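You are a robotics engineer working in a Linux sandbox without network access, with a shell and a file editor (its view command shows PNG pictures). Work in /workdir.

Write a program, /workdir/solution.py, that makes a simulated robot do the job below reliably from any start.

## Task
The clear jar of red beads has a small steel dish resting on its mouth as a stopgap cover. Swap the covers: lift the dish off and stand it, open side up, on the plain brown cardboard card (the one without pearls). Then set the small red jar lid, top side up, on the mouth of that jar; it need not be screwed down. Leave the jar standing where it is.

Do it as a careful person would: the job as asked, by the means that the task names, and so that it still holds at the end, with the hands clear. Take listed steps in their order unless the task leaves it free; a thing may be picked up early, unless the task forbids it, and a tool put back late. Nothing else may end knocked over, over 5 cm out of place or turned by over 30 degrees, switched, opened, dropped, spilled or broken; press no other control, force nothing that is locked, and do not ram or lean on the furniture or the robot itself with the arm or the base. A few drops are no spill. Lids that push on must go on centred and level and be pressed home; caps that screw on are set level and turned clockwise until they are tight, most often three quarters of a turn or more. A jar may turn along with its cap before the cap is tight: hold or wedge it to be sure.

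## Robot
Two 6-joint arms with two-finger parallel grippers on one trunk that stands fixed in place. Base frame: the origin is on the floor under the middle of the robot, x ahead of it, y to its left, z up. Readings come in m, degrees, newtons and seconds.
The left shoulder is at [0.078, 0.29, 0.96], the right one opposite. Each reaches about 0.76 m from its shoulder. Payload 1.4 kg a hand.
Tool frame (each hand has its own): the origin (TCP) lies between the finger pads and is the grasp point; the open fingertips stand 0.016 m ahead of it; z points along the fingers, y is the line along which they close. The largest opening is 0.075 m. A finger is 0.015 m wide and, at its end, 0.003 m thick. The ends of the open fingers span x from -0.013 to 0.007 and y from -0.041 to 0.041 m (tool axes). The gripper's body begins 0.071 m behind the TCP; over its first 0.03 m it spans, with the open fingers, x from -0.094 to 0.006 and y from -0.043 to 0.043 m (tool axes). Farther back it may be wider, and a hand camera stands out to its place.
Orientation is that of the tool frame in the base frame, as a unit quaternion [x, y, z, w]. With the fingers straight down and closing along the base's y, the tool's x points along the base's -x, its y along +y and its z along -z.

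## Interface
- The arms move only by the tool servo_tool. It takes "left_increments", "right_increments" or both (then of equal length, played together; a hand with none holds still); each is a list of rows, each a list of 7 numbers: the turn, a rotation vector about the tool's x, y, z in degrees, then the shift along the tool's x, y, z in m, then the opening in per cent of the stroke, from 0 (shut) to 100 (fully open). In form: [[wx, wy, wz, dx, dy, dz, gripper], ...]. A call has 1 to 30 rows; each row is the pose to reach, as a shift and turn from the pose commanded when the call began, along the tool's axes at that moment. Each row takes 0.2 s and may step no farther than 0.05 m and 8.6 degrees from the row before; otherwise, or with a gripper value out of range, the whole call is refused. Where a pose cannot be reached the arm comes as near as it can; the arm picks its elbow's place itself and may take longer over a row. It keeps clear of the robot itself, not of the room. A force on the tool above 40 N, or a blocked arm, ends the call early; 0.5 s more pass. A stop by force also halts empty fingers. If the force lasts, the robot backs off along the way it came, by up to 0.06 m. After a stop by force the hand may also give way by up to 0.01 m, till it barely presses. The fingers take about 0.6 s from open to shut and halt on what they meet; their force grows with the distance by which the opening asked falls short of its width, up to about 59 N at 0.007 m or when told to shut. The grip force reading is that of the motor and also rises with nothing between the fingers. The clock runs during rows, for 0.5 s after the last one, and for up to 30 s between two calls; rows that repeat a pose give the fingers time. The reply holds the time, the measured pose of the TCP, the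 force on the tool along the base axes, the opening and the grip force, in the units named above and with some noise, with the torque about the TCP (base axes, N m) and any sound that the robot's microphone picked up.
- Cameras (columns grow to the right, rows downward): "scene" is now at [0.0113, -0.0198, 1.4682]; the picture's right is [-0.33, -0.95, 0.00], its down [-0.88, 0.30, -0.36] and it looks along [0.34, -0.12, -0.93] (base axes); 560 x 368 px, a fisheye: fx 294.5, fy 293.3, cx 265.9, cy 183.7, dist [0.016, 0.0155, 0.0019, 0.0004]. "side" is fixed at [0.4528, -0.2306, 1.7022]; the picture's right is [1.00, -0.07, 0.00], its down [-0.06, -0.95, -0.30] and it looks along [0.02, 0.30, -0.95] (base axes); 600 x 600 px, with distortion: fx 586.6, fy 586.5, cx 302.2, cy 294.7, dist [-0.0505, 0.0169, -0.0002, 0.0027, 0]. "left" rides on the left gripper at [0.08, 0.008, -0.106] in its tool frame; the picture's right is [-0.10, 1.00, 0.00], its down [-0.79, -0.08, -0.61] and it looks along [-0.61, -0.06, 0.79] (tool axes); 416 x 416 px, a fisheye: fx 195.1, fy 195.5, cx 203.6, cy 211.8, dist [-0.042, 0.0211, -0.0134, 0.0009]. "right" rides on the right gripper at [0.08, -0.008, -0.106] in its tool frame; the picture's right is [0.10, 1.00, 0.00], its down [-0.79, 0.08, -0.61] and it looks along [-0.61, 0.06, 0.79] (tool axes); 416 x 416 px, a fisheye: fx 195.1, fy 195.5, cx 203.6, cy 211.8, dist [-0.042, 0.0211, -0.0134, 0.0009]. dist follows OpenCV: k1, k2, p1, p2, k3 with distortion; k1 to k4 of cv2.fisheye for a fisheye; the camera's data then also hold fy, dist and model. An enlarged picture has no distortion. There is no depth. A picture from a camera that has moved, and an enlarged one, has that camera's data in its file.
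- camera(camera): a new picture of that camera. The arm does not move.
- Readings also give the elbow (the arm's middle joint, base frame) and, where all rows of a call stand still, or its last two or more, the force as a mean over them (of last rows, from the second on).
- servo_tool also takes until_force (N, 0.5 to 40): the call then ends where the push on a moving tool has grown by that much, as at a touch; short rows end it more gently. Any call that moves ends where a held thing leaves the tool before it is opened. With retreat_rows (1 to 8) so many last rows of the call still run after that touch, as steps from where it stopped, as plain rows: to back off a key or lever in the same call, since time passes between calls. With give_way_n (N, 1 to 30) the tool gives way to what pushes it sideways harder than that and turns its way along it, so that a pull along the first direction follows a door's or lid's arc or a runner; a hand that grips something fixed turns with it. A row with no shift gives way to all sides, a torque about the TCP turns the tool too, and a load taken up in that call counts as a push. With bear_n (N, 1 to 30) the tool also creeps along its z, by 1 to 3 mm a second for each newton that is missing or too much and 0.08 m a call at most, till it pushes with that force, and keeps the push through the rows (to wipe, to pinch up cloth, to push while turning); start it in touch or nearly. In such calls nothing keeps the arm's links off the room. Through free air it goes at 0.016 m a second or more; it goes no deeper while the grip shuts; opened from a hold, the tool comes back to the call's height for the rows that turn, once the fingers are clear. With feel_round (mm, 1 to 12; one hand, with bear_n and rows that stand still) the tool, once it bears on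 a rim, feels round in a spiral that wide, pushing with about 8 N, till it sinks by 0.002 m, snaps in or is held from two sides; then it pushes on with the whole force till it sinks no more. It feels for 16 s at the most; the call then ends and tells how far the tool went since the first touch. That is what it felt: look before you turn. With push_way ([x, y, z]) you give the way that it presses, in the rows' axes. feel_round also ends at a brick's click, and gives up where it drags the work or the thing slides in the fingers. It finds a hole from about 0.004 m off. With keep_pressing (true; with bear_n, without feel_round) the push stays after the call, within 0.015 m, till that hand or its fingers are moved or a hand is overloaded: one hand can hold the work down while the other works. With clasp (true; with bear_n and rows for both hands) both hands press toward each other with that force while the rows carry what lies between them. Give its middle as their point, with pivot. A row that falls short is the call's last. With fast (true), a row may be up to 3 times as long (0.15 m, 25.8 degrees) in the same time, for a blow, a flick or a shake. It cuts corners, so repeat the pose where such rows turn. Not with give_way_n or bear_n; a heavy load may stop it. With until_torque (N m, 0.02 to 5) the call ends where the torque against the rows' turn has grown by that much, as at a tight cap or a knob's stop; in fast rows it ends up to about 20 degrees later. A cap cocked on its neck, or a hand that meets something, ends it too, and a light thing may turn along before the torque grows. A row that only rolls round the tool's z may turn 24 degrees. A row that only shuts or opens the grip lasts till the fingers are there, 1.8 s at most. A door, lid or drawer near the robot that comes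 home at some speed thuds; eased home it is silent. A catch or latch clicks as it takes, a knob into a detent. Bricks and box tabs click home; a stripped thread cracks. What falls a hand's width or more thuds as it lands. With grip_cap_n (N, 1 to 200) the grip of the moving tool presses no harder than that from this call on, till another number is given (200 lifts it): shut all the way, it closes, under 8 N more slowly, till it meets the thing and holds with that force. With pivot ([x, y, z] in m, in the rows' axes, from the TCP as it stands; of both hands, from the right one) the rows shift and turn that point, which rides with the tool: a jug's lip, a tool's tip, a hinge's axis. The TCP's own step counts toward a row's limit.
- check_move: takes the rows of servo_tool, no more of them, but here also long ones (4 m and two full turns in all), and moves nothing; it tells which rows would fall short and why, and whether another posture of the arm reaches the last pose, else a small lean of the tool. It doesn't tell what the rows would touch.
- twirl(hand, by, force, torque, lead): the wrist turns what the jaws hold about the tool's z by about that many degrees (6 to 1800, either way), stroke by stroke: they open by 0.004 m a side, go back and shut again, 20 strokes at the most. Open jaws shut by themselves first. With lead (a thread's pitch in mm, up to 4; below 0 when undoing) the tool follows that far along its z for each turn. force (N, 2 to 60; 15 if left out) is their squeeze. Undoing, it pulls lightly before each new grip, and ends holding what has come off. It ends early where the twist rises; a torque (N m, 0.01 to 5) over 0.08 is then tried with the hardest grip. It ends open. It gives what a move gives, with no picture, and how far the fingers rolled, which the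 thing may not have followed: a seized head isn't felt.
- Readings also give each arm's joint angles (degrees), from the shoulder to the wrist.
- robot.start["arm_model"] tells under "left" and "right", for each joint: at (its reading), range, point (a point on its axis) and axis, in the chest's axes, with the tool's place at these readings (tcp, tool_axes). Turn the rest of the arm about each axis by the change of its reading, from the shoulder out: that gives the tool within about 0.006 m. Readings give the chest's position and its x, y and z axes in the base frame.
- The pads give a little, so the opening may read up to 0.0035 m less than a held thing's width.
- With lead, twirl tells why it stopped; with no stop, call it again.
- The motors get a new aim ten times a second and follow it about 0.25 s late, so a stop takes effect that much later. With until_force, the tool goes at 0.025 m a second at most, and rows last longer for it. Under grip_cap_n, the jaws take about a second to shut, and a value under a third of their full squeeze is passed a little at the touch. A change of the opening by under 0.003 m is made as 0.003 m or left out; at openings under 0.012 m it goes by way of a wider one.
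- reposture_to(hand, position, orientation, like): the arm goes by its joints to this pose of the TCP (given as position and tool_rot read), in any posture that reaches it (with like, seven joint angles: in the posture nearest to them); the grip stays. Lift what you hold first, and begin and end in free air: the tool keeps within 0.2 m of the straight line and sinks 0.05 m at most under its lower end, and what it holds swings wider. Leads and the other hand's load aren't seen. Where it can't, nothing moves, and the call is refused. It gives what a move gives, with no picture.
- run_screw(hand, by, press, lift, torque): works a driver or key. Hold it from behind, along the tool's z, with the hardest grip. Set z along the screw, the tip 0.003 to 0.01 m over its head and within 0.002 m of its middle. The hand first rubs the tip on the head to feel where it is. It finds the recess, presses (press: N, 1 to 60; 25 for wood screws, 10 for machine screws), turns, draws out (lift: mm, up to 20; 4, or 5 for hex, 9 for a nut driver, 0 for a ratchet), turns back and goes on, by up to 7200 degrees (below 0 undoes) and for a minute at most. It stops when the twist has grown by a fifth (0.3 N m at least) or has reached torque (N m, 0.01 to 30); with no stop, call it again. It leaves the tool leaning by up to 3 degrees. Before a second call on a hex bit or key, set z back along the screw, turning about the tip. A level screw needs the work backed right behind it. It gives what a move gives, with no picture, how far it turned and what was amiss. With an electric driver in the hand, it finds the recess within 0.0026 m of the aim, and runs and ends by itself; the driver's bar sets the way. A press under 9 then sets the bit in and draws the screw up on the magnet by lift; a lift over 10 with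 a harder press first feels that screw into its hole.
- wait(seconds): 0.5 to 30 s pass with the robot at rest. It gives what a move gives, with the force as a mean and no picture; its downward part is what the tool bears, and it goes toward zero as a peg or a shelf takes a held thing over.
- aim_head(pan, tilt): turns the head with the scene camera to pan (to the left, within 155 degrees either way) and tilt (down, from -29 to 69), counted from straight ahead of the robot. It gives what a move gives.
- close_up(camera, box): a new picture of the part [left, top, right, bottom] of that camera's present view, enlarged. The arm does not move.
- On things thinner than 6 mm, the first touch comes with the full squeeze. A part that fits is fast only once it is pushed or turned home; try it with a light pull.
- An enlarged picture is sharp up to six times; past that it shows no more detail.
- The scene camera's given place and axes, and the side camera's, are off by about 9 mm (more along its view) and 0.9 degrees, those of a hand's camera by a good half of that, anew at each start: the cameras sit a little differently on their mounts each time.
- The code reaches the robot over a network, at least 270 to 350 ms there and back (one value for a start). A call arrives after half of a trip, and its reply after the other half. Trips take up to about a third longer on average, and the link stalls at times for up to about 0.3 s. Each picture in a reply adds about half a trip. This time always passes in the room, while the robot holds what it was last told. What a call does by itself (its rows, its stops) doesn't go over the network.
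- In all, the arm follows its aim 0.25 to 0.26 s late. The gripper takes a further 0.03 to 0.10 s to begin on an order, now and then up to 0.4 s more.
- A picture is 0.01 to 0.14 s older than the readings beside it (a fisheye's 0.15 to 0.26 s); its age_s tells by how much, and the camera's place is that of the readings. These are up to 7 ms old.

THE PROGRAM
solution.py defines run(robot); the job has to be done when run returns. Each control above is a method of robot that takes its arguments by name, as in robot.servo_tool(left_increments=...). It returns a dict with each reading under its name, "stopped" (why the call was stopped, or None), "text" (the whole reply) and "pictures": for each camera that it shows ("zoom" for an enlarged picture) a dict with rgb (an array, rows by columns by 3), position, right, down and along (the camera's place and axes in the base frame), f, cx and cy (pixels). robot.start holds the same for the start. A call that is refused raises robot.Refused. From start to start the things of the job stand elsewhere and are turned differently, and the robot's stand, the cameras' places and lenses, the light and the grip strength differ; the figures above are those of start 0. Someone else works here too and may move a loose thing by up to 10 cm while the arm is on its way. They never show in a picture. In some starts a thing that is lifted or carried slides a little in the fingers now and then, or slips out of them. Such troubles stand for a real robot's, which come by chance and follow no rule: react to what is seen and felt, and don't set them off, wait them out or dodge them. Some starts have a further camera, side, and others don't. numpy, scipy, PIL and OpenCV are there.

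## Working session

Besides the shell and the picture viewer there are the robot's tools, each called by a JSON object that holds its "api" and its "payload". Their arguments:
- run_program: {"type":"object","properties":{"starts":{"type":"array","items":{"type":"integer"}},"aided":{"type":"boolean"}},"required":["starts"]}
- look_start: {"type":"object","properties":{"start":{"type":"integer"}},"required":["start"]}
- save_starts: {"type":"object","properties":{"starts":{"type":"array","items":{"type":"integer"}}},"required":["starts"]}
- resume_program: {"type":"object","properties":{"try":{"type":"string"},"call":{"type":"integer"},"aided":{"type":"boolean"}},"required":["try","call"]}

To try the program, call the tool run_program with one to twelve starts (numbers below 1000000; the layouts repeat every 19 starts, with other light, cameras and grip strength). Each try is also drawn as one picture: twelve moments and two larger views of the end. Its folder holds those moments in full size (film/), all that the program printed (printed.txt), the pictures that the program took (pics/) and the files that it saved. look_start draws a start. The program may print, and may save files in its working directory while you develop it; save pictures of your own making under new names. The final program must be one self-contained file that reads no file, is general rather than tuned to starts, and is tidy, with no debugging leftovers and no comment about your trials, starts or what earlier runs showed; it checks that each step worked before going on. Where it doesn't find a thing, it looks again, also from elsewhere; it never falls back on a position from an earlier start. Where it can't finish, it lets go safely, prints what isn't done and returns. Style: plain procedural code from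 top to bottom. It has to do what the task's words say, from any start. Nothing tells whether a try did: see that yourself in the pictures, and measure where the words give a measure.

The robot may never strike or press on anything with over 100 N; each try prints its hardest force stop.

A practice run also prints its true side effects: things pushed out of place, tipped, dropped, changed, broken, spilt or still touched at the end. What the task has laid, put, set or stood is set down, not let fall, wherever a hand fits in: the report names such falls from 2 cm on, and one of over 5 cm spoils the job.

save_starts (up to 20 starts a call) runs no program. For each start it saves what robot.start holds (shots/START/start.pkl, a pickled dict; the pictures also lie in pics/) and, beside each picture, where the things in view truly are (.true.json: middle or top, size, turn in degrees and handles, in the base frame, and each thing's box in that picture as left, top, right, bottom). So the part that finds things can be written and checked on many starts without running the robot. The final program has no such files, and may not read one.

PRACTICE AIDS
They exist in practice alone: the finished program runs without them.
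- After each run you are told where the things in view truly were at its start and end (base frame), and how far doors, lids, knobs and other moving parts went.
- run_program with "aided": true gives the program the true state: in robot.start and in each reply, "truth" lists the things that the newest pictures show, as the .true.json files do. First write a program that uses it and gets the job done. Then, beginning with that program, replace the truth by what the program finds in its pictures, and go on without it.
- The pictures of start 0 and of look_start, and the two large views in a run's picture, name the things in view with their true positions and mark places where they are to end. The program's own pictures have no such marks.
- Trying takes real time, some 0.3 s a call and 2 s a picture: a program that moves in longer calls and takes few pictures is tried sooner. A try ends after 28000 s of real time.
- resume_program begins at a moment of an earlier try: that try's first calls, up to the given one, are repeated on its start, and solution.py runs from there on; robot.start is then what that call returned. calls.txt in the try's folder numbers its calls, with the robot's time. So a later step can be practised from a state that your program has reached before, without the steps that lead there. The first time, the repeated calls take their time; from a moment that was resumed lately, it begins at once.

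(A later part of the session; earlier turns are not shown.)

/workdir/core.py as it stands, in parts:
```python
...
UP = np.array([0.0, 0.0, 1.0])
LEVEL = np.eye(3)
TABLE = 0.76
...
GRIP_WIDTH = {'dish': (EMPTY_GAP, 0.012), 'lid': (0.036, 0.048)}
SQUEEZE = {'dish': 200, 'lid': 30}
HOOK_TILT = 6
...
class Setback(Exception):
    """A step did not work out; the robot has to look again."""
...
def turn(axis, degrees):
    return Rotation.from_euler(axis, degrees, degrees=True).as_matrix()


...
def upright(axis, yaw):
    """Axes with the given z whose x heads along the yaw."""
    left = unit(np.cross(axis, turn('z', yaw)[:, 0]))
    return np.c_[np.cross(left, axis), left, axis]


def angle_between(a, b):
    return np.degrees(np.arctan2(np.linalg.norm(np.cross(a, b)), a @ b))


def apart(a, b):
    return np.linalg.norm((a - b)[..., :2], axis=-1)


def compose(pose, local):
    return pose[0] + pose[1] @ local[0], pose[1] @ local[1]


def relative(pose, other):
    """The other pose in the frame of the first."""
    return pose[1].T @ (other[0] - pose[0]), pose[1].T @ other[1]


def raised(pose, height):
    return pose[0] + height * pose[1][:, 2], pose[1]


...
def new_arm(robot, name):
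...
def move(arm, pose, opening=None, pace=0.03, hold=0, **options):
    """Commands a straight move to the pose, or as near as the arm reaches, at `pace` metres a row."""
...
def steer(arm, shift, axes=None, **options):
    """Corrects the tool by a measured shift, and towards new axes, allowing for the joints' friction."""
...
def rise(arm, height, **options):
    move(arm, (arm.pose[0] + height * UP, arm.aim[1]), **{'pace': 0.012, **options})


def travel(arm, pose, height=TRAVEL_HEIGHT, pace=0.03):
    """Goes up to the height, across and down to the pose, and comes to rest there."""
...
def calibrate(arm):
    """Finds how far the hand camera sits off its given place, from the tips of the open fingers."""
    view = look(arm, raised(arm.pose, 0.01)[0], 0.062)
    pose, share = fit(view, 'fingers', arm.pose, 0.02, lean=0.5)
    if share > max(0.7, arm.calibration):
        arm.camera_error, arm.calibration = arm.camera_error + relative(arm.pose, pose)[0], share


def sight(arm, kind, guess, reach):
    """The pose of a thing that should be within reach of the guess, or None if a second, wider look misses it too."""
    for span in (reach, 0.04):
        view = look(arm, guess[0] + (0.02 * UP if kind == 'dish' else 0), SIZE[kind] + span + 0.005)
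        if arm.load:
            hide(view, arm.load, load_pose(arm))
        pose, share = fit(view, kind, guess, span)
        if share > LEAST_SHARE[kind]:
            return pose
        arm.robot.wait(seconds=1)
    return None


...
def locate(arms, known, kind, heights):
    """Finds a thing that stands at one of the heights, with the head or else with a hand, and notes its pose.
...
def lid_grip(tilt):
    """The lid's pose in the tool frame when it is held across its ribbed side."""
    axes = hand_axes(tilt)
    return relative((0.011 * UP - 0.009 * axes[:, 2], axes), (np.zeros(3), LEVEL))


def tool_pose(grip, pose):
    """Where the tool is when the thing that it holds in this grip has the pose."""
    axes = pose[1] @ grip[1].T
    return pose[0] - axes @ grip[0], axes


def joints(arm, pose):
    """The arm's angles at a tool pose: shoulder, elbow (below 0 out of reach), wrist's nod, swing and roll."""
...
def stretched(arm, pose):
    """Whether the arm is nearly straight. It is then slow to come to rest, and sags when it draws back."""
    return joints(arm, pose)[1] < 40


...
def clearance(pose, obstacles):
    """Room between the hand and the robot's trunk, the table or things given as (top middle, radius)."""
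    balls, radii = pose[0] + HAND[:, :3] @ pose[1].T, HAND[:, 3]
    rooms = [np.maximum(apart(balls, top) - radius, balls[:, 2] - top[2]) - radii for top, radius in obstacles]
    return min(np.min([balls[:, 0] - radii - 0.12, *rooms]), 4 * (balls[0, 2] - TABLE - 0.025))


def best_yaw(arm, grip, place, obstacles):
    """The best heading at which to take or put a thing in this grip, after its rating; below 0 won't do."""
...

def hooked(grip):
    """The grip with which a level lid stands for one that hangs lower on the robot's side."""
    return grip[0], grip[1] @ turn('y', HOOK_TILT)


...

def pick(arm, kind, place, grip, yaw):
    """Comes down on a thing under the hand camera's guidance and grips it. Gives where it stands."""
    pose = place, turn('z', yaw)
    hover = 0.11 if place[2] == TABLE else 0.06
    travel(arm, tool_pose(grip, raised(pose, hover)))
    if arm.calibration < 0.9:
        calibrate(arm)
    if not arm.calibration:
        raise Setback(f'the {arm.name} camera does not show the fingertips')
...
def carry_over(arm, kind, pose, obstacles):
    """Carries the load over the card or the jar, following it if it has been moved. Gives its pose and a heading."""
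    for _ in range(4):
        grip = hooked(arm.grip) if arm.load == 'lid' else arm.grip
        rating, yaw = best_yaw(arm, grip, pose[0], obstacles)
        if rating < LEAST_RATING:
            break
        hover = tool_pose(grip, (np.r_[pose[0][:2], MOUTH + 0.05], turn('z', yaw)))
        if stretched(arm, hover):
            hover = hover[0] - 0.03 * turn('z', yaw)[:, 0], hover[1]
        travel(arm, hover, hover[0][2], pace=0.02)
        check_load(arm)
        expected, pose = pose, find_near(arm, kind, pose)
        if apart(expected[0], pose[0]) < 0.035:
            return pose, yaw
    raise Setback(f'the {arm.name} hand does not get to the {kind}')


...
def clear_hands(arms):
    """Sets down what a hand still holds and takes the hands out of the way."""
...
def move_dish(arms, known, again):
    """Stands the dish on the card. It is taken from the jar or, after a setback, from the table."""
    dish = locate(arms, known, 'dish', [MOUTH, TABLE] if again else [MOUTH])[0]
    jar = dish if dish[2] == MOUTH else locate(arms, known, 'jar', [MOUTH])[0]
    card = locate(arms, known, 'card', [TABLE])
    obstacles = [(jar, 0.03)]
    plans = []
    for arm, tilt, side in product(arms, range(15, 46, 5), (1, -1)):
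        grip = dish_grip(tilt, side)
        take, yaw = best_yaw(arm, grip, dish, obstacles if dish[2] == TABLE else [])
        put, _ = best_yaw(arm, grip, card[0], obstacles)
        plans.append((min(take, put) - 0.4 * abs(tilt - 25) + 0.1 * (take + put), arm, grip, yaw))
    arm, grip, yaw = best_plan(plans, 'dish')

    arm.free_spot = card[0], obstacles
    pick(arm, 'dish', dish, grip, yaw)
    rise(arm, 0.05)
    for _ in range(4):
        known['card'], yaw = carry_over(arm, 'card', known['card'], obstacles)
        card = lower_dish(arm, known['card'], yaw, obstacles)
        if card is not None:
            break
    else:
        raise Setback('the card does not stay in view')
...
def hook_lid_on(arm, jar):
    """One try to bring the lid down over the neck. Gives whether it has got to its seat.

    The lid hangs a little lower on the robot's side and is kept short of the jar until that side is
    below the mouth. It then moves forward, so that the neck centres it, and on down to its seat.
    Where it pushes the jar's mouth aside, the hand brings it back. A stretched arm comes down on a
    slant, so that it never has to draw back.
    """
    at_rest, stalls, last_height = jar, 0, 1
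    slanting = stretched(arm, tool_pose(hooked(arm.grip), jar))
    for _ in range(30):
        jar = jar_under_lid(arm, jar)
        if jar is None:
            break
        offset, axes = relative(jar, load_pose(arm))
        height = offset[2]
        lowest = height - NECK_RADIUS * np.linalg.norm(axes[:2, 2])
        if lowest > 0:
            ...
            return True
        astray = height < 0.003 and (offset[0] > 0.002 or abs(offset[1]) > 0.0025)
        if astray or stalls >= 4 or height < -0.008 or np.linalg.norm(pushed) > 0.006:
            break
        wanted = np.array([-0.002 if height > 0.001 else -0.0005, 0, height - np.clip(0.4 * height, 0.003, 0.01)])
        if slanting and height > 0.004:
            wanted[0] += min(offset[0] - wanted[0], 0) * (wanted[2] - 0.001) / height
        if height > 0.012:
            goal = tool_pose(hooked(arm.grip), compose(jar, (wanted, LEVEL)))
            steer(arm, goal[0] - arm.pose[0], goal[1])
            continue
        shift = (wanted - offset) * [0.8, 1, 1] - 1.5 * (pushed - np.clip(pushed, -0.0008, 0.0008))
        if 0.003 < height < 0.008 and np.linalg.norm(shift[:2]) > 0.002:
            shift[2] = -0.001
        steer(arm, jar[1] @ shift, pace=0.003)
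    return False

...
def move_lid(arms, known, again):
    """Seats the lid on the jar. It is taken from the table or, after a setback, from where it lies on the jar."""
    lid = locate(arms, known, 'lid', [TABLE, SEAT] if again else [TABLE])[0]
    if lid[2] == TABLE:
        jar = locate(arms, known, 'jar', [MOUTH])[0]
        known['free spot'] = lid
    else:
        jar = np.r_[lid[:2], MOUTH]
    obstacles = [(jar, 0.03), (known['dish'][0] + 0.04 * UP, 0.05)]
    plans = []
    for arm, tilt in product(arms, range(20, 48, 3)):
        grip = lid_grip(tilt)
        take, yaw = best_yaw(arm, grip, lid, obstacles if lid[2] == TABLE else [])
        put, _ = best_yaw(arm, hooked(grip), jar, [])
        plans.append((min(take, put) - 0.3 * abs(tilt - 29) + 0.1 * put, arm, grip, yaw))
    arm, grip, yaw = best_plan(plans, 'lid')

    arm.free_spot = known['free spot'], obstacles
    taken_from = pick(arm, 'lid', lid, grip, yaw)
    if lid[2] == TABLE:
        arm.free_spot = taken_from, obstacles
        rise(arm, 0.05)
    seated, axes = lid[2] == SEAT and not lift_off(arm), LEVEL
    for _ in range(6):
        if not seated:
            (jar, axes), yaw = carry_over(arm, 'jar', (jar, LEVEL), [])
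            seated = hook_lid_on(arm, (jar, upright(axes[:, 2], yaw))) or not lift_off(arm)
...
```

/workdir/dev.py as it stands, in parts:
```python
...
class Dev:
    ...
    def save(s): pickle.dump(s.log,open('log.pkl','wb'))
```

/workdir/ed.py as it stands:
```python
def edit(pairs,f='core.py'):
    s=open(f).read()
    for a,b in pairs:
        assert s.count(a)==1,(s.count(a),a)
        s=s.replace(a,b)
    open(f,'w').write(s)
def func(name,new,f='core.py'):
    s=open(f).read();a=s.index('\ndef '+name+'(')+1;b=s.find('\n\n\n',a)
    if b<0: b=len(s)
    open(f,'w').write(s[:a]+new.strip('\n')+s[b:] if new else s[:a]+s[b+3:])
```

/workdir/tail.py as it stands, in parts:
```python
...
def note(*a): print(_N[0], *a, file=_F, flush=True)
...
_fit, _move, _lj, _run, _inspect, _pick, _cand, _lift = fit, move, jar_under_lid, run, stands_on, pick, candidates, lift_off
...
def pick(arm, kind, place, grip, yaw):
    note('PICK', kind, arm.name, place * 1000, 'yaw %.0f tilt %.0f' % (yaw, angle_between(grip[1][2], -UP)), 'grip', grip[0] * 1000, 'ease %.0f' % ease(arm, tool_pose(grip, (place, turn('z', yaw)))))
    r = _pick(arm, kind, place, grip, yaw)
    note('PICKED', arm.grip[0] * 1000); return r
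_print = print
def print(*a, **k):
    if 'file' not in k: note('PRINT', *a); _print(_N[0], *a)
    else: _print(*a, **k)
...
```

```bash
cd /workdir && awk '$1>=58 && $1<=120' runs/028_start133/notes.txt | cut -c1-150 | grep -v " hunt " | sed 's/ gap [0-9.]*//'; echo; awk '$1>=58 && $1<=82' runs/021_start114/notes.txt | cut -c1-150 | grep -v " hunt " | sed 's/ gap [0-9.]*//'
```

```text
61 fit 25 hunt<survey jar share 0.93 at [562.6   0.4 832.2] moved [ 14.6   0.4 -15.8] tilt [1.6 1.1]
61 PICK lid right [ 677.1 -180.8  760. ] yaw 11 tilt 44 grip [ 7.6  0.  16.9] ease 38
62   move travel r at [ 670.6 -185.3  956. ] by [453.3 234.4 -72.1] lead [0.3 3.3 4. ] elb 16
63   move travel r at [ 665.4 -183.4  883.5] by [ -5.2   1.9 -72.5] lead [5.5 1.4 4. ] elb 41
64 fit 26 sight<pick lid share 0.93 at [ 705.6 -155.3  751.1] moved [28.6 25.5 -8.9] tilt [ 2.6 -0.3]
65   move steer r at [ 693.9 -161.6  854.3] by [ 29.   21.6 -29.3] lead [1.8 2.5 8.4] elb 12
66 fit 27 sight<pick lid share 0.94 at [ 708.3 -153.2  755. ] moved [2.7 2.1 3.9] tilt [2.9 0.1]
67   move steer r at [ 700.  -155.8  835.1] by [  6.8   5.8 -19.2] lead [-0.7  1.3 -9. ] elb 13
68 fit 28 sight<pick lid share 0.93 at [ 709.2 -152.2  753.9] moved [ 0.9  1.1 -1.1] tilt [3. 0.]
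69   move steer r at [ 699.8 -154.9  795.5] by [  0.5   0.6 -39.5] lead [-3.2  0.2 -7.8] elb 13
70 fit 29 sight<pick lid share 0.94 at [ 710.8 -152.3  753.9] moved [ 1.6 -0.2 -0. ] tilt [3.2 0. ]
71   move steer r at [ 699.1 -155.7  782.2] by [  0.1  -1.1 -13.2] lead [-1.   0.6 -6.2] elb 12
72 fit 30 sight<pick lid share 0.93 at [ 712.4 -153.1  753.9] moved [ 1.6 -0.7 -0. ] tilt [3.2 0.1]
73   move steer r at [ 699.6 -156.2  781.9] by [ 1.3 -0.7 -0.3] lead [-1.   0.3 -5.9] elb 11
74 fit 31 sight<pick lid share 0.94 at [ 713.1 -153.5  753.7] moved [ 0.7 -0.4 -0.1] tilt [3.2 0.1]
75   move steer r at [ 700.1 -156.7  781.6] by [ 1.3 -0.7 -0.1] lead [-1.2  0.1 -5.6] elb 10
76 fit 32 sight<pick lid share 0.90 at [ 713.6 -154.   753.8] moved [ 0.5 -0.5  0. ] tilt [3.2 0.1]
77   move steer r at [ 700.4 -157.   781.3] by [ 1.2 -0.5 -0.1] lead [-1.  -0.2 -5.3] elb 9
78 fit 33 sight<pick lid share 0.93 at [ 714.  -154.3  754. ] moved [ 0.4 -0.3  0.2] tilt [3.2 0.1]
79   move steer r at [ 699.9 -157.5  778.2] by [ 0.3 -0.6 -3.1] lead [-0.1 -0.2 -2.2] elb 10
80 fit 34 sight<pick lid share 0.92 at [ 714.8 -154.6  753.9] moved [ 0.8 -0.3 -0.1] tilt [3.1 0.1]
81   move steer r at [ 697.6 -158.2  776.7] by [-1.6 -0.8 -1.6] lead [ 0.9 -0.2 -0.7] elb 16
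82 fit 35 sight<pick lid share 0.85 at [ 712.7 -155.   753.6] moved [-2.1 -0.4 -0.3] tilt [3.1 0. ]
83   move steer r at [ 699.6 -157.9  779.9] by [ 0.8 -0.   0.1] lead [-1.1 -0.6 -3.9] elb 15
84 fit 36 sight<pick lid share 0.91 at [ 712.7 -155.   753.6] moved [-0.1  0.1  0. ] tilt [3.2 0. ]
84 PRINT the hand does not get to the lid
85   move travel l at [ 221.6  421.5 1029.3] by [0.2 1.2 1.1] lead [-1.6 -1.5  0.7] elb 91
86   move rise r at [ 655.5 -167.5  949.6] by [-43.4  -9.6 169.6] lead [-0.6 -0.1 10.4] elb 12
87   move travel r at [ 220.9 -416.9 1025.6] by [-434.6 -249.4   76. ] lead [-0.9 -3.1  4.4] elb 92
91 fit 38 hunt<survey lid share 1.00 at [ 689.  -184.2  746.7] moved [  9.   -4.2 -13.3] tilt [0.8 0.7]
95 fit 40 hunt<survey jar share 0.97 at [562.7   0.5 832. ] moved [ 14.7   0.5 -16. ] tilt [1.5 1.1]
95 PICK lid right [ 677.1 -180.8  760. ] yaw 11 tilt 44 grip [ 7.6  0.  16.9] ease 38
96   move travel r at [ 672.1 -183.4  954.4] by [451.2 233.5 -71.2] lead [-1.2  1.4  5.6] elb 15
97   move travel r at [ 667.7 -184.4  884.4] by [ -4.4  -1.  -70. ] lead [3.2 2.4 3.1] elb 41
98 fit 41 sight<pick lid share 0.97 at [ 705.6 -156.1  751.2] moved [28.6 24.7 -8.8] tilt [ 2.6 -0.2]
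99   move steer r at [ 693.  -162.1  857.7] by [ 25.7  22.4 -26.9] lead [0.5 2.9 4.1] elb 13
100 fit 42 sight<pick lid share 0.98 at [ 707.9 -152.5  754.5] moved [2.2 3.6 3.3] tilt [2.8 0. ]
101   move steer r at [ 701.8 -155.2  829.1] by [  9.4   6.6 -29. ] lead [-1.5  1.9 -8.2] elb 9
102 fit 43 sight<pick lid share 0.92 at [ 711.  -151.9  754.2] moved [ 3.1  0.7 -0.3] tilt [3. 0.]
103   move steer r at [ 697.1 -155.1  787.4] by [ -4.1   0.3 -41.5] lead [0.6 1.3 1.5] elb 9
104 fit 44 sight<pick lid share 0.94 at [ 712.7 -152.3  754.5] moved [ 1.7 -0.4  0.3] tilt [3.1 0.1]
105   move steer r at [ 697.1 -155.4  787.3] by [ 0.8 -0.4 -0.1] lead [0.8 0.2 1.6] elb 9
106 fit 45 sight<pick lid share 0.90 at [ 712.7 -152.5  754.7] moved [-0.1 -0.3  0.2] tilt [3.1 0.1]
107   move steer r at [ 696.1 -156.6  785. ] by [-0.2 -1.4 -2.3] lead [1.5 0.5 3.9] elb 14
108 fit 46 sight<pick lid share 0.90 at [ 712.9 -153.8  754.1] moved [ 0.3 -1.3 -0.6] tilt [3.1 0.1]
109   move steer r at [ 696.3 -156.9  785.2] by [ 0.7 -0.4  0.2] lead [ 1.8 -0.2  3.7] elb 14
110 fit 47 sight<pick lid share 0.94 at [ 712.8 -154.2  754.1] moved [-0.1 -0.4 -0. ] tilt [3.1 0.2]
111   move steer r at [ 697.6 -156.9  788.2] by [ 1.8 -0.   2.9] lead [ 0.6 -1.   0.7] elb 12
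112 fit 48 sight<pick lid share 0.94 at [ 712.4 -154.2  754.1] moved [-0.4 -0.   0. ] tilt [3.1 0.1]
113   move steer r at [ 693.8 -158.3  783.4] by [-2.9 -1.5 -4.5] lead [ 3.1 -0.2  5.5] elb 17
114 fit 49 sight<pick lid share 0.94 at [ 711.6 -155.2  754. ] moved [-0.8 -1.  -0.2] tilt [3.2 0.2]
115   move steer r at [ 696.7 -158.   789.7] by [3.4 0.1 6.1] lead [ 1.6 -0.9 -0.8] elb 14
116 fit 50 sight<pick lid share 0.95 at [ 711.2 -155.2  754. ] moved [-0.5  0.   0. ] tilt [3.2 0.1]
117   move steer r at [ 698.9 -157.5  792.4] by [3.  0.4 3. ] lead [ 0.6 -1.1 -3.5] elb 11
118 fit 51 sight<pick lid share 0.91 at [ 711.5 -154.9  754.4] moved [0.3 0.2 0.4] tilt [3.4 0.1]
118 PRINT the hand does not get to the lid
119   move travel l at [ 221.6  421.8 1029.5] by [0.  0.3 0.2] lead [-1.6 -1.8  0.5] elb 91
120   move rise r at [ 654.7 -166.8  948.3] by [-43.4  -9.3 155.8] lead [-0.5 -0.5 11.7] elb 13

61 fit 26 hunt<survey jar share 0.92 at [570.2  27.7 836.1] moved [ 10.2  -0.3 -11.9] tilt [1.3 0. ]
61 PICK lid right [ 686.2 -152.6  760. ] yaw 13 tilt 47 grip [ 8.   0.  16.5] ease 36
62   move travel r at [ 676.9 -158.8  964. ] by [456.1 260.5 -66.1] lead [ 2.9  4.7 -4. ]
63   move travel r at [ 682.6 -156.7  897.4] by [  5.7   2.1 -66.6] lead [ -2.8   2.6 -10.3]
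64 fit 27 sight<pick lid share 0.94 at [ 707.2 -152.1  744.7] moved [ 21.    0.5 -15.3] tilt [ 2.7 -2.3]
65   move steer r at [ 704.1 -155.8  843. ] by [ 22.    0.8 -54.1] lead [-0.3 -0.9 -1. ]
66 fit 28 sight<pick lid share 0.93 at [ 708.9 -153.7  752.6] moved [ 1.7 -1.6  7.8] tilt [ 3.4 -0.5]
67   move steer r at [ 705.7 -155.9  821.7] by [  2.   -0.3 -21. ] lead [ 0.5 -0.5 -7.4]
68 fit 29 sight<pick lid share 0.96 at [ 709.8 -152.3  752.4] moved [ 1.   1.3 -0.2] tilt [ 3.6 -0.2]
69   move steer r at [ 708.9 -155.   792.7] by [  3.3   0.9 -28.6] lead [-2.3  0.7 -4.9]
70 fit 30 sight<pick lid share 0.92 at [ 713.5 -150.6  752.8] moved [3.7 1.8 0.3] tilt [ 3.6 -0.2]
71   move steer r at [ 709.3 -154.4  785.4] by [ 0.7  0.5 -6.7] lead [-2.2  2.5 -7.4]
72 fit 31 sight<pick lid share 0.85 at [ 714.1 -150.2  752.7] moved [ 0.5  0.3 -0.1] tilt [ 3.6 -0.3]
73   move steer r at [ 709.5 -152.4  771.9] by [  0.4   2.  -13.2] lead [-2.2  1.9 -4.9]
74 fit 32 sight<pick lid share 0.88 at [ 714.6 -150.3  752.7] moved [ 0.6 -0.1  0.1] tilt [ 3.5 -0.4]
75   move pick r at [ 710.5 -150.9  772.1] by [1.7 1.4 0.3] lead [-3.2  0.4 -5.1]
76   move rise r at [ 700.6 -154.   810.6] by [-9.9 -3.1 38.5] lead [ 4.1  1.8 11.5]
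76 PICKED [10.4 -0.7 16.8]
77   move rise r at [ 681.8 -159.8  903.1] by [-18.8  -5.8  92.5] lead [ 1.3  1.8 13.3]
78   move travel r at [553.3  21.8 907.7] by [-128.5  181.6    4.6] lead [0.4 2.2 8.7]
79 fit 33 check_load<carry_over lid share 0.75 at [559.7  25.6 891.6] moved [0.3 0.6 2.4] tilt [-4.5 -2.8]
80 fit 34 sight<find_near jar share 0.87 at [578.8  25.3 838. ] moved [ 18.6  -2.  -10. ] tilt [4.5 0.8]
81 fit 35 check_load<jar_under_lid lid share 0.77 at [560.3  26.  891.5] moved [ 0.6  0.4 -0.1] tilt [-4.5 -2.9]
81 fit 36 jar_under_lid<jar_under_lid jar share 0.91 at [577.9  24.8 838.9] moved [-0.9 -0.5  0.9] tilt [4.6 0.5]
81 OFFSET [-17.9  12.6  51.1] lid tilt [-9.5  2.1] jar [4.6 0.5] grip [ 7.4 -0.2 16. ]
82   move steer r at [573.5  20.8 908.4] by [20.1 -1.   1.2] lead [ 1.   0.7 -3.1]
```

```bash
cd /workdir && ls runs/021_start114 runs/021_start114/film; python - <<'E'
from core import *
from types import SimpleNamespace as N
arm=N(base=np.array([0.06,-0.3,0.96]))
for t in (41,44,47,50,53,56):
    g=lid_grip(t)
    p=tool_pose(g,(np.array([0.706,-0.157,0.76]),turn('z',12.5)))
    p2=tool_pose(g,(np.array([0.713,-0.153,0.753]),upright(turn('y',3.2)[:,2],12.5)))
    print(t,np.round(joints(arm,p),1),np.round(joints(arm,p2),1),'cam h',round(1000*((p[0]+p[1]@[0.08,0,-0.106])[2]-0.76),1))
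E
```

```text
runs/021_start114:
calls.txt
film
film.png
fits.pkl
notes.txt
pics
printed.txt
solution.py

runs/021_start114/film:
00_0s.png
01_10s.png
02_27s.png
03_38s.png
04_50s.png
05_66s.png
06_75s.png
07_94s.png
08_109s.png
09_125s.png
10_147s.png
11_159s.png
41 [80.1 13.8 45.   0.   0. ] [90.7 -7.5 58.9  0.5  0.4] cam h 45.3
44 [74.  27.9 34.1  0.   0. ] [88.7 -2.1 52.5  0.5  0.5] cam h 38.2
47 [70.5 36.7 25.7  0.   0. ] [79.4 18.5 38.2  0.5  0.5] cam h 30.9
50 [68.2 43.6 18.3  0.   0. ] [74.6 30.1 28.5  0.5  0.5] cam h 23.6
53 [66.5 49.2 11.4  0.   0. ] [71.7 38.  20.5  0.4  0.5] cam h 16.3
56 [65.4 53.9  4.8  0.   0. ] [69.7 44.2 13.2  0.4  0.6] cam h 9.0
```

```bash
cd /workdir && python - <<'E'
from PIL import Image
im=Image.open('runs/021_start114/film/07_94s.png');print(im.size)
im2=Image.open('runs/021_start114/film/08_109s.png')
W=Image.new('RGB',(im.width*2,im.height));W.paste(im,(0,0));W.paste(im2,(im.width,0));W.save('pics/m.png')
E
```

```text
(640, 400)
```

View /workdir/pics/m.png

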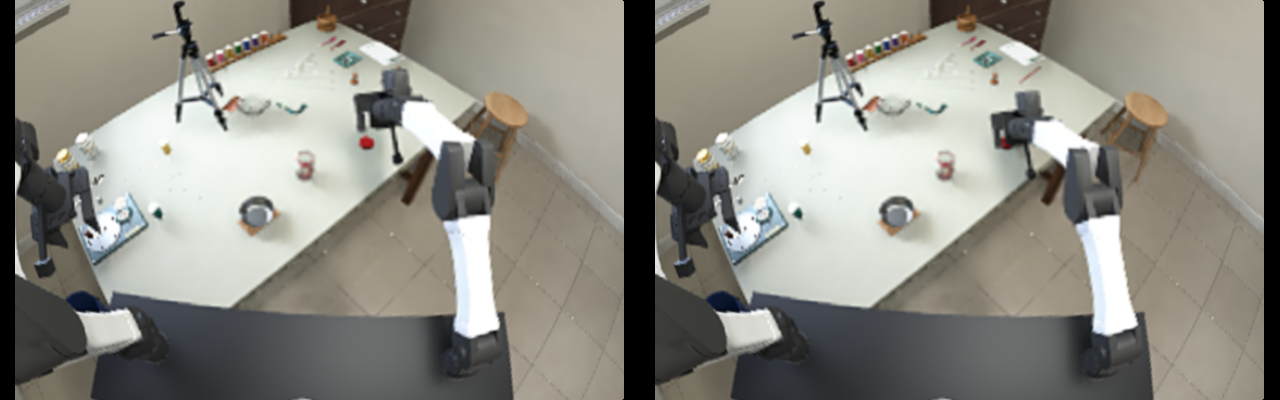

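```bash
cd /workdir && cat > camtest.py <<'E'

def run(robot):
    np.set_printoptions(precision=1, suppress=True)
    arms = [new_arm(robot, 'left'), new_arm(robot, 'right')]
    for arm in arms:
        calibrate(arm)
    clear_hands(arms)
    known = {}
    lid = locate(arms, known, 'lid', [TABLE])[0]
    arm = arms[1]
    for tilt in (56, 62):
        grip = lid_grip(tilt)
        yaw = np.degrees(np.arctan2(*(lid - arm.base)[1::-1]))
        pose = lid, turn('z', yaw)
        travel(arm, tool_pose(grip, raised(pose, 0.11)))
        pose = sight(arm, 'lid', pose, 0.04)
        for height in (0.08, 0.055, 0.045):
            pose = pose[0], upright(pose[1][:, 2], yaw)
            goal = tool_pose(grip, raised(pose, height))
            steer(arm, goal[0] - arm.pose[0], goal[1])
            pose = sight(arm, 'lid', pose, 0.01)
        normal = pose[1][:, 2]
        stalls = 0
        for _ in range(14):
            z = arm.pose[0][2]
            steer(arm, -0.004 * UP)
            pose = sight(arm, 'lid', pose, 0.01) or pose
            cam = compose(arm.pose, (arm.mount[0] - arm.camera_error, LEVEL))[0]
            print(tilt, 'cam h %.1f %.1f' % ((cam - pose[0]) @ normal * 1e3, (cam - pose[0]) @ pose[1][:, 2] * 1e3), 'tcp h %.1f' % ((arm.pose[0] - pose[0]) @ normal * 1e3), 'lead', (arm.aim[0] - arm.pose[0]) * 1e3, 'tilt %.1f' % angle_between(arm.pose[1][:, 2], -normal))
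            if (arm.aim[0] - arm.pose[0])[2] < -0.013: break
        rise(arm, 0.08)
E
cat core.py camtest.py > solution.py
```

```text
(no output)
```

{"api": "run_program", "payload": {"starts": [17], "aided": true}}

```text
start 17: the program ran to its end; ended at 85 s after 77 calls; force stops 0; side effects: none; picture: runs/029_start17/film.png
truly, at the start (base frame, m): steel dish middle [0.45, 0.071, 0.865], turned 104.0 degrees; plain winding card middle [0.405, 0.245, 0.761], turned -37.0 degrees; jar lid middle [0.633, -0.138, 0.766], turned -45.0 degrees; red bead jar middle [0.45, 0.071, 0.804], turned 104.0 degrees; teal floss middle [0.347, 0.376, 0.761]; teal floss reel middle [0.272, 0.421, 0.786], turned -45.0 degrees; upper front lock middle [0.608, 0.3, 0.831], turned to -0.0 degrees (shut 0.0, open 80.0); front leg section middle [0.623, 0.316, 0.867], slid to -0.0 (shut 0.0, open 0.15); front leg foot section middle [0.618, 0.31, 0.846], slid to -0.0 (shut 0.0, open 0.15); lower front lock middle [0.603, 0.294, 0.805], turned to -0.0 degrees (shut 0.0, open 80.0); front tripod leg middle [0.635, 0.329, 0.919], turned to -0.0 degrees (shut -1.0, open 16.0); front leg brace middle [0.644, 0.338, 0.846], turned to 0.0 degrees (shut -2.0, open 60.0); gold thread reel middle [0.503, 0.466, 0.786], turned -45.0 degrees; tripod middle [0.672, 0.368, 0.951], turned -45.0 degrees; tilt lock knob middle [0.652, 0.371, 1.096], turned to 0.0 degrees (shut 0.0, open 120.0); gold thread middle [0.514, 0.464, 0.76]
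truly, at the end (base frame, m): steel dish middle [0.45, 0.071, 0.865], turned 104.0 degrees; plain winding card middle [0.405, 0.245, 0.761], turned -37.0 degrees; jar lid middle [0.633, -0.138, 0.766], turned -45.0 degrees; red bead jar middle [0.45, 0.071, 0.804], turned 104.0 degrees; tassel floss middle [0.703, 0.069, 0.761]; tassel floss middle [0.705, 0.069, 0.762]; tassel floss middle [0.703, 0.071, 0.763]; tassel floss middle [0.705, 0.071, 0.763]; tassel floss middle [0.707, 0.07, 0.763]; tassel floss middle [0.71, 0.07, 0.763]; teal floss reel middle [0.272, 0.421, 0.786], turned -45.0 degrees; tassel floss middle [0.707, 0.074, 0.763]; tassel floss middle [0.709, 0.075, 0.763]; tassel floss middle [0.711, 0.074, 0.763]; tassel floss middle [0.716, 0.072, 0.762]; winder spindle middle [0.255, 0.523, 0.784], turned to 0.0 degrees (shut 0.0, open 360.0)
truly, parts that move: upper front lock turns from 0 (shut) to 80 (open) degrees: -0 at the start, -0 to -0 on the way, -0 at the end; front leg section slides from 0 (shut) to 150 (open) mm: -0 at the start, -0 to -0 on the way, -0 at the end; front leg foot section slides from 0 (shut) to 150 (open) mm: -0 at the start, -0 to -0 on the way, -0 at the end; lower front lock turns from 0 (shut) to 80 (open) degrees: -0 at the start, -0 to -0 on the way, -0 at the end; front tripod leg turns from -1 (shut) to 16 (open) degrees: -0 at the start, -0 to -0 on the way, -0 at the end; front leg brace turns from -2 (shut) to 60 (open) degrees: 0 at the start, 0 to 0 on the way, 0 at the end; tilt lock knob turns from 0 (shut) to 120 (open) degrees: 0 at the start, 0 to 0 on the way, 0 at the end; winder spindle turns from 0 (shut) to 360 (open) degrees: 0 at the start, 0 to 0 on the way, 0 at the end
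56 cam h 54.3 54.4 tcp h 57.1 lead [ 0.4  1.2 -7.8] tilt 55.7
56 cam h 49.0 49.1 tcp h 51.6 lead [ 0.7  0.5 -6.4] tilt 55.6
56 cam h 45.1 45.3 tcp h 47.8 lead [ 0.5 -0.  -6.5] tilt 55.6
56 cam h 40.6 40.6 tcp h 43.0 lead [ 0.5  0.3 -5.9] tilt 55.5
56 cam h 37.1 37.3 tcp h 39.7 lead [ 0.3 -0.3 -6.3] tilt 55.6
56 cam h 34.5 34.8 tcp h 37.7 lead [-0.4 -0.3 -8.2] tilt 55.9
56 cam h 29.1 29.2 tcp h 31.6 lead [ 0.2  0.5 -6.5] tilt 55.6
56 cam h 25.1 25.4 tcp h 27.7 lead [ 0.2 -0.  -6.4] tilt 55.6
56 cam h 20.3 20.6 tcp h 22.5 lead [ 0.4  0.2 -5.3] tilt 55.4
56 cam h 17.8 19.2 tcp h 20.5 lead [ 0.1  0.2 -7.1] tilt 55.6
56 cam h 12.8 13.4 tcp h 14.9 lead [ 1.   0.7 -5.4] tilt 55.4
56 cam h 11.6 12.4 tcp h 14.6 lead [ 0.  -0.  -8.9] tilt 55.8
56 cam h 10.9 11.6 tcp h 14.6 lead [ -0.7  -0.8 -12.7] tilt 56.1
56 cam h 10.9 11.4 tcp h 14.5 lead [ -0.6  -0.7 -16.4] tilt 56.1
62 cam h 39.5 39.1 tcp h 55.0 lead [-0.5  1.6 -6.1] tilt 61.6
62 cam h 36.1 36.2 tcp h 51.9 lead [-0.6  1.4 -7.6] tilt 61.7
62 cam h 32.0 32.1 tcp h 47.9 lead [-0.4  1.1 -7.4] tilt 61.8
62 cam h 27.4 27.5 tcp h 42.9 lead [-0.1  1.  -6.5] tilt 61.6
62 cam h 24.2 24.4 tcp h 40.0 lead [-0.1  0.9 -7.3] tilt 61.7
62 cam h 19.4 19.7 tcp h 34.7 lead [ 0.7  0.7 -6.3] tilt 61.5
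62 cam h 14.6 15.6 tcp h 29.7 lead [ 1.3  0.5 -5.2] tilt 61.4
62 cam h 14.0 14.3 tcp h 29.2 lead [ 1.2  0.4 -8.1] tilt 61.4
62 cam h 14.1 14.0 tcp h 29.2 lead [  1.2   0.5 -11.7] tilt 61.4
62 cam h 14.2 12.6 tcp h 29.2 lead [  1.2   0.3 -15.4] tilt 61.4
```

```bash
cd /workdir && cat > e4.py <<'E'
from ed import *
edit([
("    for span in (reach, 0.04):\n","    for span in (reach, reach + 0.025):\n"),
("4 * (balls[0, 2] - TABLE - 0.025))","4 * (balls[0, 2] - TABLE - 0.018))"),
('''def hooked(grip):
    """The grip with which a level lid stands for one that hangs lower on the robot's side."""
    return grip[0], grip[1] @ turn('y', HOOK_TILT)
''','''def tipped(grip, degrees):
    """The grip with the hand tilted farther forward. What is held in the old grip then hangs lower on the near side."""
    return grip[0], grip[1] @ turn('y', degrees)
'''),
("hooked(arm.grip) if arm.load == 'lid' else arm.grip","tipped(arm.grip, HOOK_TILT if arm.load == 'lid' else 0)"),
("stretched(arm, tool_pose(hooked(arm.grip), jar))","stretched(arm, tool_pose(tipped(arm.grip, HOOK_TILT), jar))"),
("tool_pose(hooked(arm.grip), compose","tool_pose(tipped(arm.grip, HOOK_TILT), compose"),
("best_yaw(arm, hooked(grip), jar, [])","best_yaw(arm, tipped(grip, HOOK_TILT), jar, [])"),
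])
func('pick','''
def come_over(arm, kind, place, grip, yaw, obstacles):
    """Brings the hand over a thing and sights it. Gives its pose, and the grip, tilted more if it is a long reach."""
    expected = place, turn('z', yaw)
    travel(arm, tool_pose(grip, raised(expected, 0.11 if place[2] == TABLE else 0.06)))
    if arm.calibration < 0.9:
        calibrate(arm)
    if not arm.calibration:
        raise Setback(f'the {arm.name} camera does not show the fingertips')
    pose = sight(arm, kind, expected, 0.04)
    if pose is None or apart(pose[0], place) > 0.06:
        raise Setback(f'the {kind} is not where it was')
    pose = pose[0], upright(pose[1][:, 2], yaw)
    for _ in range(8):
        elbow = joints(arm, tool_pose(grip, pose))[1]
        if elbow < 28 and clearance(tool_pose(tipped(grip, 1), expected), obstacles) > 0:
            grip = tipped(grip, 1)
    return pose, grip


def pick(arm, kind, place, grip, yaw, obstacles):
    """Comes down on a thing under the hand camera's guidance and grips it. Gives where it stands."""
    pose, grip = come_over(arm, kind, place, grip, yaw, obstacles)
    opening = 50 if kind == 'dish' else 100
    for height in [0.09] * int(place[2] == TABLE) + [0.045, 0.025, 0.012, 0.004] + [0] * 5:
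        goal = tool_pose(grip, raised(pose, height))
        shift = goal[0] - arm.pose[0]
        if height <= 0.004 and apart(goal[0], arm.pose[0]) < 0.002 and -0.002 < shift[2] - height < 0.003:
            break
        if height < 0.02 and apart(goal[0], arm.pose[0]) > 0.008:
            shift[2] = 0
        steer(arm, shift, goal[1] if height > 0.02 else None, opening=opening)
        pose = sight(arm, kind, pose, 0.01)
        if pose is None:
            raise Setback(f'the {kind} is no longer under the hand')
        pose = pose[0], upright(pose[1][:, 2], yaw)
    if np.linalg.norm(tool_pose(grip, pose)[0] - arm.pose[0]) > 0.006:
        raise Setback(f'the hand does not get to the {kind}')
    move(arm, arm.aim, opening=0, hold=4, grip_cap_n=SQUEEZE[kind])
    if not GRIP_WIDTH[kind][0] < arm.gap < GRIP_WIDTH[kind][1]:
        move(arm, arm.aim, opening=opening, hold=2)
        raise Setback(f'the fingers missed the {kind}')
    arm.load, arm.grip = kind, relative(arm.pose, pose)
    return pose[0]
''')
edit([
("""    obstacles = [(jar, 0.03)]
""","""    obstacles = [(jar, 0.03)]
    beside = obstacles if dish[2] == TABLE else []
"""),
("best_yaw(arm, grip, dish, obstacles if dish[2] == TABLE else [])","best_yaw(arm, grip, dish, beside)"),
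("pick(arm, 'dish', dish, grip, yaw)","pick(arm, 'dish', dish, grip, yaw, beside)"),
("""+ 0.04 * UP, 0.05)]
""","""+ 0.04 * UP, 0.05)]
    beside = obstacles if lid[2] == TABLE else []
"""),
("best_yaw(arm, grip, lid, obstacles if lid[2] == TABLE else [])","best_yaw(arm, grip, lid, beside)"),
("pick(arm, 'lid', lid, grip, yaw)","pick(arm, 'lid', lid, grip, yaw, beside)"),
])
edit([("def pick(arm, kind, place, grip, yaw):","def pick(arm, kind, place, grip, yaw, obstacles):"),("_pick(arm, kind, place, grip, yaw)","_pick(arm, kind, place, grip, yaw, obstacles)"),
("note('PICKED', arm.grip[0] * 1000)","note('PICKED', arm.grip[0] * 1000, 'tilt %.0f' % angle_between(arm.grip[1][2], -UP))")],'tail.py')
E
python e4.py && grep -n "hooked" core.py; awk 'length>120' core.py; cat core.py tail.py > solution.py
```

```text
(no output)
```

{"api": "run_program", "payload": {"starts": [133,152,171,190,209,228]}}

```text
start 133: the program ran to its end; ended at 177 s after 121 calls; force stops 0; side effects: none; picture: runs/030_start133/film.png
truly, at the start (base frame, m): steel dish middle [0.576, 0.025, 0.865], turned -131.0 degrees; plain winding card middle [0.428, 0.139, 0.761], turned -42.0 degrees; jar lid middle [0.706, -0.157, 0.766], turned -45.0 degrees; red bead jar middle [0.576, 0.025, 0.804], turned -131.0 degrees; teal floss reel middle [0.414, 0.421, 0.786], turned -45.0 degrees; teal floss middle [0.488, 0.376, 0.761]
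truly, at the end (base frame, m): steel dish middle [0.425, 0.139, 0.779], turned -140.0 degrees; plain winding card middle [0.428, 0.139, 0.761], turned -42.0 degrees; jar lid middle [0.577, 0.028, 0.848], turned -23.0 degrees; red bead jar middle [0.577, 0.028, 0.804], turned -131.0 degrees; teal floss reel middle [0.414, 0.421, 0.786], turned -45.0 degrees; winder crank middle [0.337, 0.582, 0.781], turned to 0.0 degrees (shut 0.0, open 360.0); winder spindle middle [0.396, 0.523, 0.784], turned to 0.0 degrees (shut 0.0, open 360.0); teal floss middle [0.488, 0.376, 0.761]; thimble middle [0.449, 0.647, 0.771], turned -45.0 degrees
truly, parts that move: winder crank turns from 0 (shut) to 360 (open) degrees: 0 at the start, 0 to 0 on the way, 0 at the end; winder spindle turns from 0 (shut) to 360 (open) degrees: 0 at the start, 0 to 0 on the way, 0 at the end; upper front lock turns from 0 (shut) to 80 (open) degrees: -0 at the start, -0 to -0 on the way, -0 at the end; lower front lock turns from 0 (shut) to 80 (open) degrees: -0 at the start, -0 to -0 on the way, -0 at the end; front leg foot section slides from 0 (shut) to 150 (open) mm: -0 at the start, -0 to -0 on the way, -0 at the end; front leg section slides from 0 (shut) to 150 (open) mm: -0 at the start, -0 to -0 on the way, -0 at the end; front tripod leg turns from -1 (shut) to 16 (open) degrees: -0 at the start, -0 to -0 on the way, -0 at the end; front leg brace turns from -2 (shut) to 60 (open) degrees: 0 at the start, 0 to 0 on the way, 0 at the end
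121 Done: the dish stands on the card and the lid sits on the jar.

start 152: the program ran to its end; ended at 154 s after 114 calls; force stops 0; side effects: none; picture: runs/030_start152/film.png
truly, at the start (base frame, m): steel dish middle [0.576, 0.025, 0.865], turned -131.0 degrees; plain winding card middle [0.428, 0.139, 0.761], turned -42.0 degrees; jar lid middle [0.706, -0.157, 0.766], turned -45.0 degrees; red bead jar middle [0.576, 0.025, 0.804], turned -131.0 degrees; teal floss reel middle [0.414, 0.421, 0.786], turned -45.0 degrees; teal floss middle [0.488, 0.376, 0.761]; winder spindle middle [0.396, 0.523, 0.784], turned to 0.0 degrees (shut 0.0, open 360.0)
truly, at the end (base frame, m): steel dish middle [0.428, 0.139, 0.779], turned -146.0 degrees; plain winding card middle [0.428, 0.139, 0.761], turned -42.0 degrees; jar lid middle [0.575, 0.026, 0.848], turned -24.0 degrees; red bead jar middle [0.575, 0.026, 0.804], turned -131.0 degrees; teal floss reel middle [0.414, 0.421, 0.786], turned -45.0 degrees; winder crank middle [0.337, 0.582, 0.781], turned to 0.0 degrees (shut 0.0, open 360.0); winder spindle middle [0.396, 0.523, 0.784], turned to 0.0 degrees (shut 0.0, open 360.0); teal floss middle [0.488, 0.376, 0.761]; thimble middle [0.449, 0.647, 0.771], turned -45.0 degrees
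truly, parts that move: winder spindle turns from 0 (shut) to 360 (open) degrees: 0 at the start, 0 to 0 on the way, 0 at the end; winder crank turns from 0 (shut) to 360 (open) degrees: 0 at the start, 0 to 0 on the way, 0 at the end; upper front lock turns from 0 (shut) to 80 (open) degrees: -0 at the start, -0 to -0 on the way, -0 at the end; lower front lock turns from 0 (shut) to 80 (open) degrees: -0 at the start, -0 to -0 on the way, -0 at the end; front leg section slides from 0 (shut) to 150 (open) mm: -0 at the start, -0 to -0 on the way, -0 at the end; front leg foot section slides from 0 (shut) to 150 (open) mm: -0 at the start, -0 to -0 on the way, -0 at the end; front tripod leg turns from -1 (shut) to 16 (open) degrees: -0 at the start, -0 to -0 on the way, -0 at the end; front leg brace turns from -2 (shut) to 60 (open) degrees: 0 at the start, 0 to 0 on the way, 0 at the end
114 Done: the dish stands on the card and the lid sits on the jar.

start 171: the program ran to its end; ended at 164 s after 114 calls; force stops 0; side effects: none; picture: runs/030_start171/film.png
truly, at the start (base frame, m): steel dish middle [0.576, 0.026, 0.865], turned -131.0 degrees; plain winding card middle [0.428, 0.139, 0.761], turned -42.0 degrees; jar lid middle [0.706, -0.157, 0.766], turned -45.0 degrees; red bead jar middle [0.576, 0.026, 0.804], turned -131.0 degrees; teal floss reel middle [0.413, 0.421, 0.786], turned -45.0 degrees; teal floss middle [0.488, 0.376, 0.761]
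truly, at the end (base frame, m): steel dish middle [0.431, 0.138, 0.779], turned -128.0 degrees; plain winding card middle [0.428, 0.139, 0.761], turned -42.0 degrees; jar lid middle [0.575, 0.026, 0.848], turned -24.0 degrees; red bead jar middle [0.575, 0.026, 0.804], turned -131.0 degrees; teal floss reel middle [0.413, 0.421, 0.786], turned -45.0 degrees; winder crank middle [0.337, 0.582, 0.781], turned to 0.0 degrees (shut 0.0, open 360.0); winder spindle middle [0.396, 0.523, 0.784], turned to 0.0 degrees (shut 0.0, open 360.0); teal floss middle [0.488, 0.376, 0.761]; thimble middle [0.449, 0.647, 0.771], turned -45.0 degrees
truly, parts that move: winder crank turns from 0 (shut) to 360 (open) degrees: 0 at the start, 0 to 0 on the way, 0 at the end; winder spindle turns from 0 (shut) to 360 (open) degrees: 0 at the start, 0 to 0 on the way, 0 at the end; front tripod leg turns from -1 (shut) to 16 (open) degrees: -0 at the start, -0 to -0 on the way, -0 at the end; tilt lock knob turns from 0 (shut) to 120 (open) degrees: 0 at the start, 0 to 0 on the way, 0 at the end; upper front lock turns from 0 (shut) to 80 (open) degrees: -0 at the start, -0 to -0 on the way, -0 at the end; lower front lock turns from 0 (shut) to 80 (open) degrees: -0 at the start, -0 to -0 on the way, -0 at the end; front leg foot section slides from 0 (shut) to 150 (open) mm: -0 at the start, -0 to -0 on the way, -0 at the end; front leg section slides from 0 (shut) to 150 (open) mm: -0 at the start, -0 to -0 on the way, -0 at the end
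114 Done: the dish stands on the card and the lid sits on the jar.

start 190: the program ran to its end; ended at 160 s after 114 calls; force stops 0; side effects: none; picture: runs/030_start190/film.png
truly, at the start (base frame, m): steel dish middle [0.576, 0.026, 0.865], turned -131.0 degrees; plain winding card middle [0.428, 0.139, 0.761], turned -42.0 degrees; jar lid middle [0.706, -0.157, 0.766], turned -45.0 degrees; red bead jar middle [0.576, 0.026, 0.804], turned -131.0 degrees; teal floss reel middle [0.413, 0.421, 0.786], turned -45.0 degrees; teal floss middle [0.488, 0.376, 0.761]; winder spindle middle [0.396, 0.523, 0.784], turned to 0.0 degrees (shut 0.0, open 360.0)
truly, at the end (base frame, m): steel dish middle [0.43, 0.136, 0.779], turned -124.0 degrees; plain winding card middle [0.428, 0.139, 0.761], turned -42.0 degrees; jar lid middle [0.574, 0.026, 0.848], turned -23.0 degrees; red bead jar middle [0.574, 0.026, 0.804], turned -131.0 degrees; teal floss reel middle [0.413, 0.421, 0.786], turned -45.0 degrees; winder crank middle [0.337, 0.582, 0.781], turned to 0.0 degrees (shut 0.0, open 360.0); winder spindle middle [0.396, 0.523, 0.784], turned to 0.0 degrees (shut 0.0, open 360.0); teal floss middle [0.488, 0.376, 0.761]; thimble middle [0.449, 0.647, 0.771], turned -45.0 degrees
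truly, parts that move: winder spindle turns from 0 (shut) to 360 (open) degrees: 0 at the start, 0 to 0 on the way, 0 at the end; winder crank turns from 0 (shut) to 360 (open) degrees: 0 at the start, 0 to 0 on the way, 0 at the end; upper front lock turns from 0 (shut) to 80 (open) degrees: -0 at the start, -0 to -0 on the way, -0 at the end; lower front lock turns from 0 (shut) to 80 (open) degrees: -0 at the start, -0 to -0 on the way, -0 at the end; front leg foot section slides from 0 (shut) to 150 (open) mm: -0 at the start, -0 to -0 on the way, -0 at the end; front leg section slides from 0 (shut) to 150 (open) mm: -0 at the start, -0 to -0 on the way, -0 at the end; front tripod leg turns from -1 (shut) to 16 (open) degrees: -0 at the start, -0 to -0 on the way, -0 at the end
114 Done: the dish stands on the card and the lid sits on the jar.

start 209: the program ran to its end; ended at 151 s after 111 calls; force stops 0; side effects: none; picture: runs/030_start209/film.png
truly, at the start (base frame, m): steel dish middle [0.576, 0.026, 0.865], turned -131.0 degrees; plain winding card middle [0.428, 0.139, 0.761], turned -42.0 degrees; jar lid middle [0.706, -0.157, 0.766], turned -45.0 degrees; red bead jar middle [0.576, 0.026, 0.804], turned -131.0 degrees; teal floss reel middle [0.413, 0.421, 0.786], turned -45.0 degrees; teal floss middle [0.488, 0.376, 0.761]; winder spindle middle [0.396, 0.523, 0.784], turned to 0.0 degrees (shut 0.0, open 360.0)
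truly, at the end (base frame, m): steel dish middle [0.428, 0.139, 0.779], turned -125.0 degrees; plain winding card middle [0.428, 0.139, 0.761], turned -42.0 degrees; jar lid middle [0.575, 0.025, 0.848], turned -25.0 degrees; red bead jar middle [0.575, 0.025, 0.804], turned -131.0 degrees; teal floss reel middle [0.413, 0.421, 0.786], turned -45.0 degrees; winder crank middle [0.337, 0.582, 0.781], turned to 0.0 degrees (shut 0.0, open 360.0); winder spindle middle [0.396, 0.523, 0.784], turned to 0.0 degrees (shut 0.0, open 360.0); teal floss middle [0.488, 0.376, 0.761]; thimble middle [0.449, 0.647, 0.771], turned -45.0 degrees
truly, parts that move: winder spindle turns from 0 (shut) to 360 (open) degrees: 0 at the start, 0 to 0 on the way, 0 at the end; winder crank turns from 0 (shut) to 360 (open) degrees: 0 at the start, 0 to 0 on the way, 0 at the end; upper front lock turns from 0 (shut) to 80 (open) degrees: -0 at the start, -0 to -0 on the way, -0 at the end; lower front lock turns from 0 (shut) to 80 (open) degrees: -0 at the start, -0 to -0 on the way, -0 at the end; front leg section slides from 0 (shut) to 150 (open) mm: -0 at the start, -0 to -0 on the way, -0 at the end; front leg foot section slides from 0 (shut) to 150 (open) mm: -0 at the start, -0 to -0 on the way, -0 at the end; front tripod leg turns from -1 (shut) to 16 (open) degrees: -0 at the start, -0 to -0 on the way, -0 at the end; front leg brace turns from -2 (shut) to 60 (open) degrees: 0 at the start, 0 to 0 on the way, 0 at the end
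111 Done: the dish stands on the card and the lid sits on the jar.

start 228: the program ran to its end; ended at 169 s after 116 calls; force stops 0; side effects: none; picture: runs/030_start228/film.png
truly, at the start (base frame, m): steel dish middle [0.576, 0.025, 0.865], turned -131.0 degrees; plain winding card middle [0.428, 0.139, 0.761], turned -42.0 degrees; jar lid middle [0.706, -0.157, 0.766], turned -45.0 degrees; red bead jar middle [0.576, 0.025, 0.804], turned -131.0 degrees; teal floss reel middle [0.414, 0.421, 0.786], turned -45.0 degrees; teal floss middle [0.488, 0.376, 0.761]
truly, at the end (base frame, m): steel dish middle [0.428, 0.139, 0.779], turned -135.0 degrees; plain winding card middle [0.428, 0.139, 0.761], turned -42.0 degrees; jar lid middle [0.577, 0.026, 0.848], turned -27.0 degrees; red bead jar middle [0.577, 0.026, 0.804], turned -131.0 degrees; teal floss reel middle [0.414, 0.421, 0.786], turned -45.0 degrees; winder crank middle [0.337, 0.582, 0.781], turned to 0.0 degrees (shut 0.0, open 360.0); winder spindle middle [0.396, 0.523, 0.784], turned to 0.0 degrees (shut 0.0, open 360.0); teal floss middle [0.488, 0.376, 0.761]; thimble middle [0.449, 0.647, 0.771], turned -45.0 degrees
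truly, parts that move: winder crank turns from 0 (shut) to 360 (open) degrees: 0 at the start, 0 to 0 on the way, 0 at the end; winder spindle turns from 0 (shut) to 360 (open) degrees: 0 at the start, 0 to 0 on the way, 0 at the end; upper front lock turns from 0 (shut) to 80 (open) degrees: -0 at the start, -0 to -0 on the way, -0 at the end; lower front lock turns from 0 (shut) to 80 (open) degrees: -0 at the start, -0 to -0 on the way, -0 at the end; front leg section slides from 0 (shut) to 150 (open) mm: -0 at the start, -0 to -0 on the way, -0 at the end; front leg foot section slides from 0 (shut) to 150 (open) mm: -0 at the start, -0 to -0 on the way, -0 at the end; front tripod leg turns from -1 (shut) to 16 (open) degrees: -0 at the start, -0 to -0 on the way, -0 at the end; front leg brace turns from -2 (shut) to 60 (open) degrees: 0 at the start, 0 to 0 on the way, 0 at the end
116 Done: the dish stands on the card and the lid sits on the jar.
```

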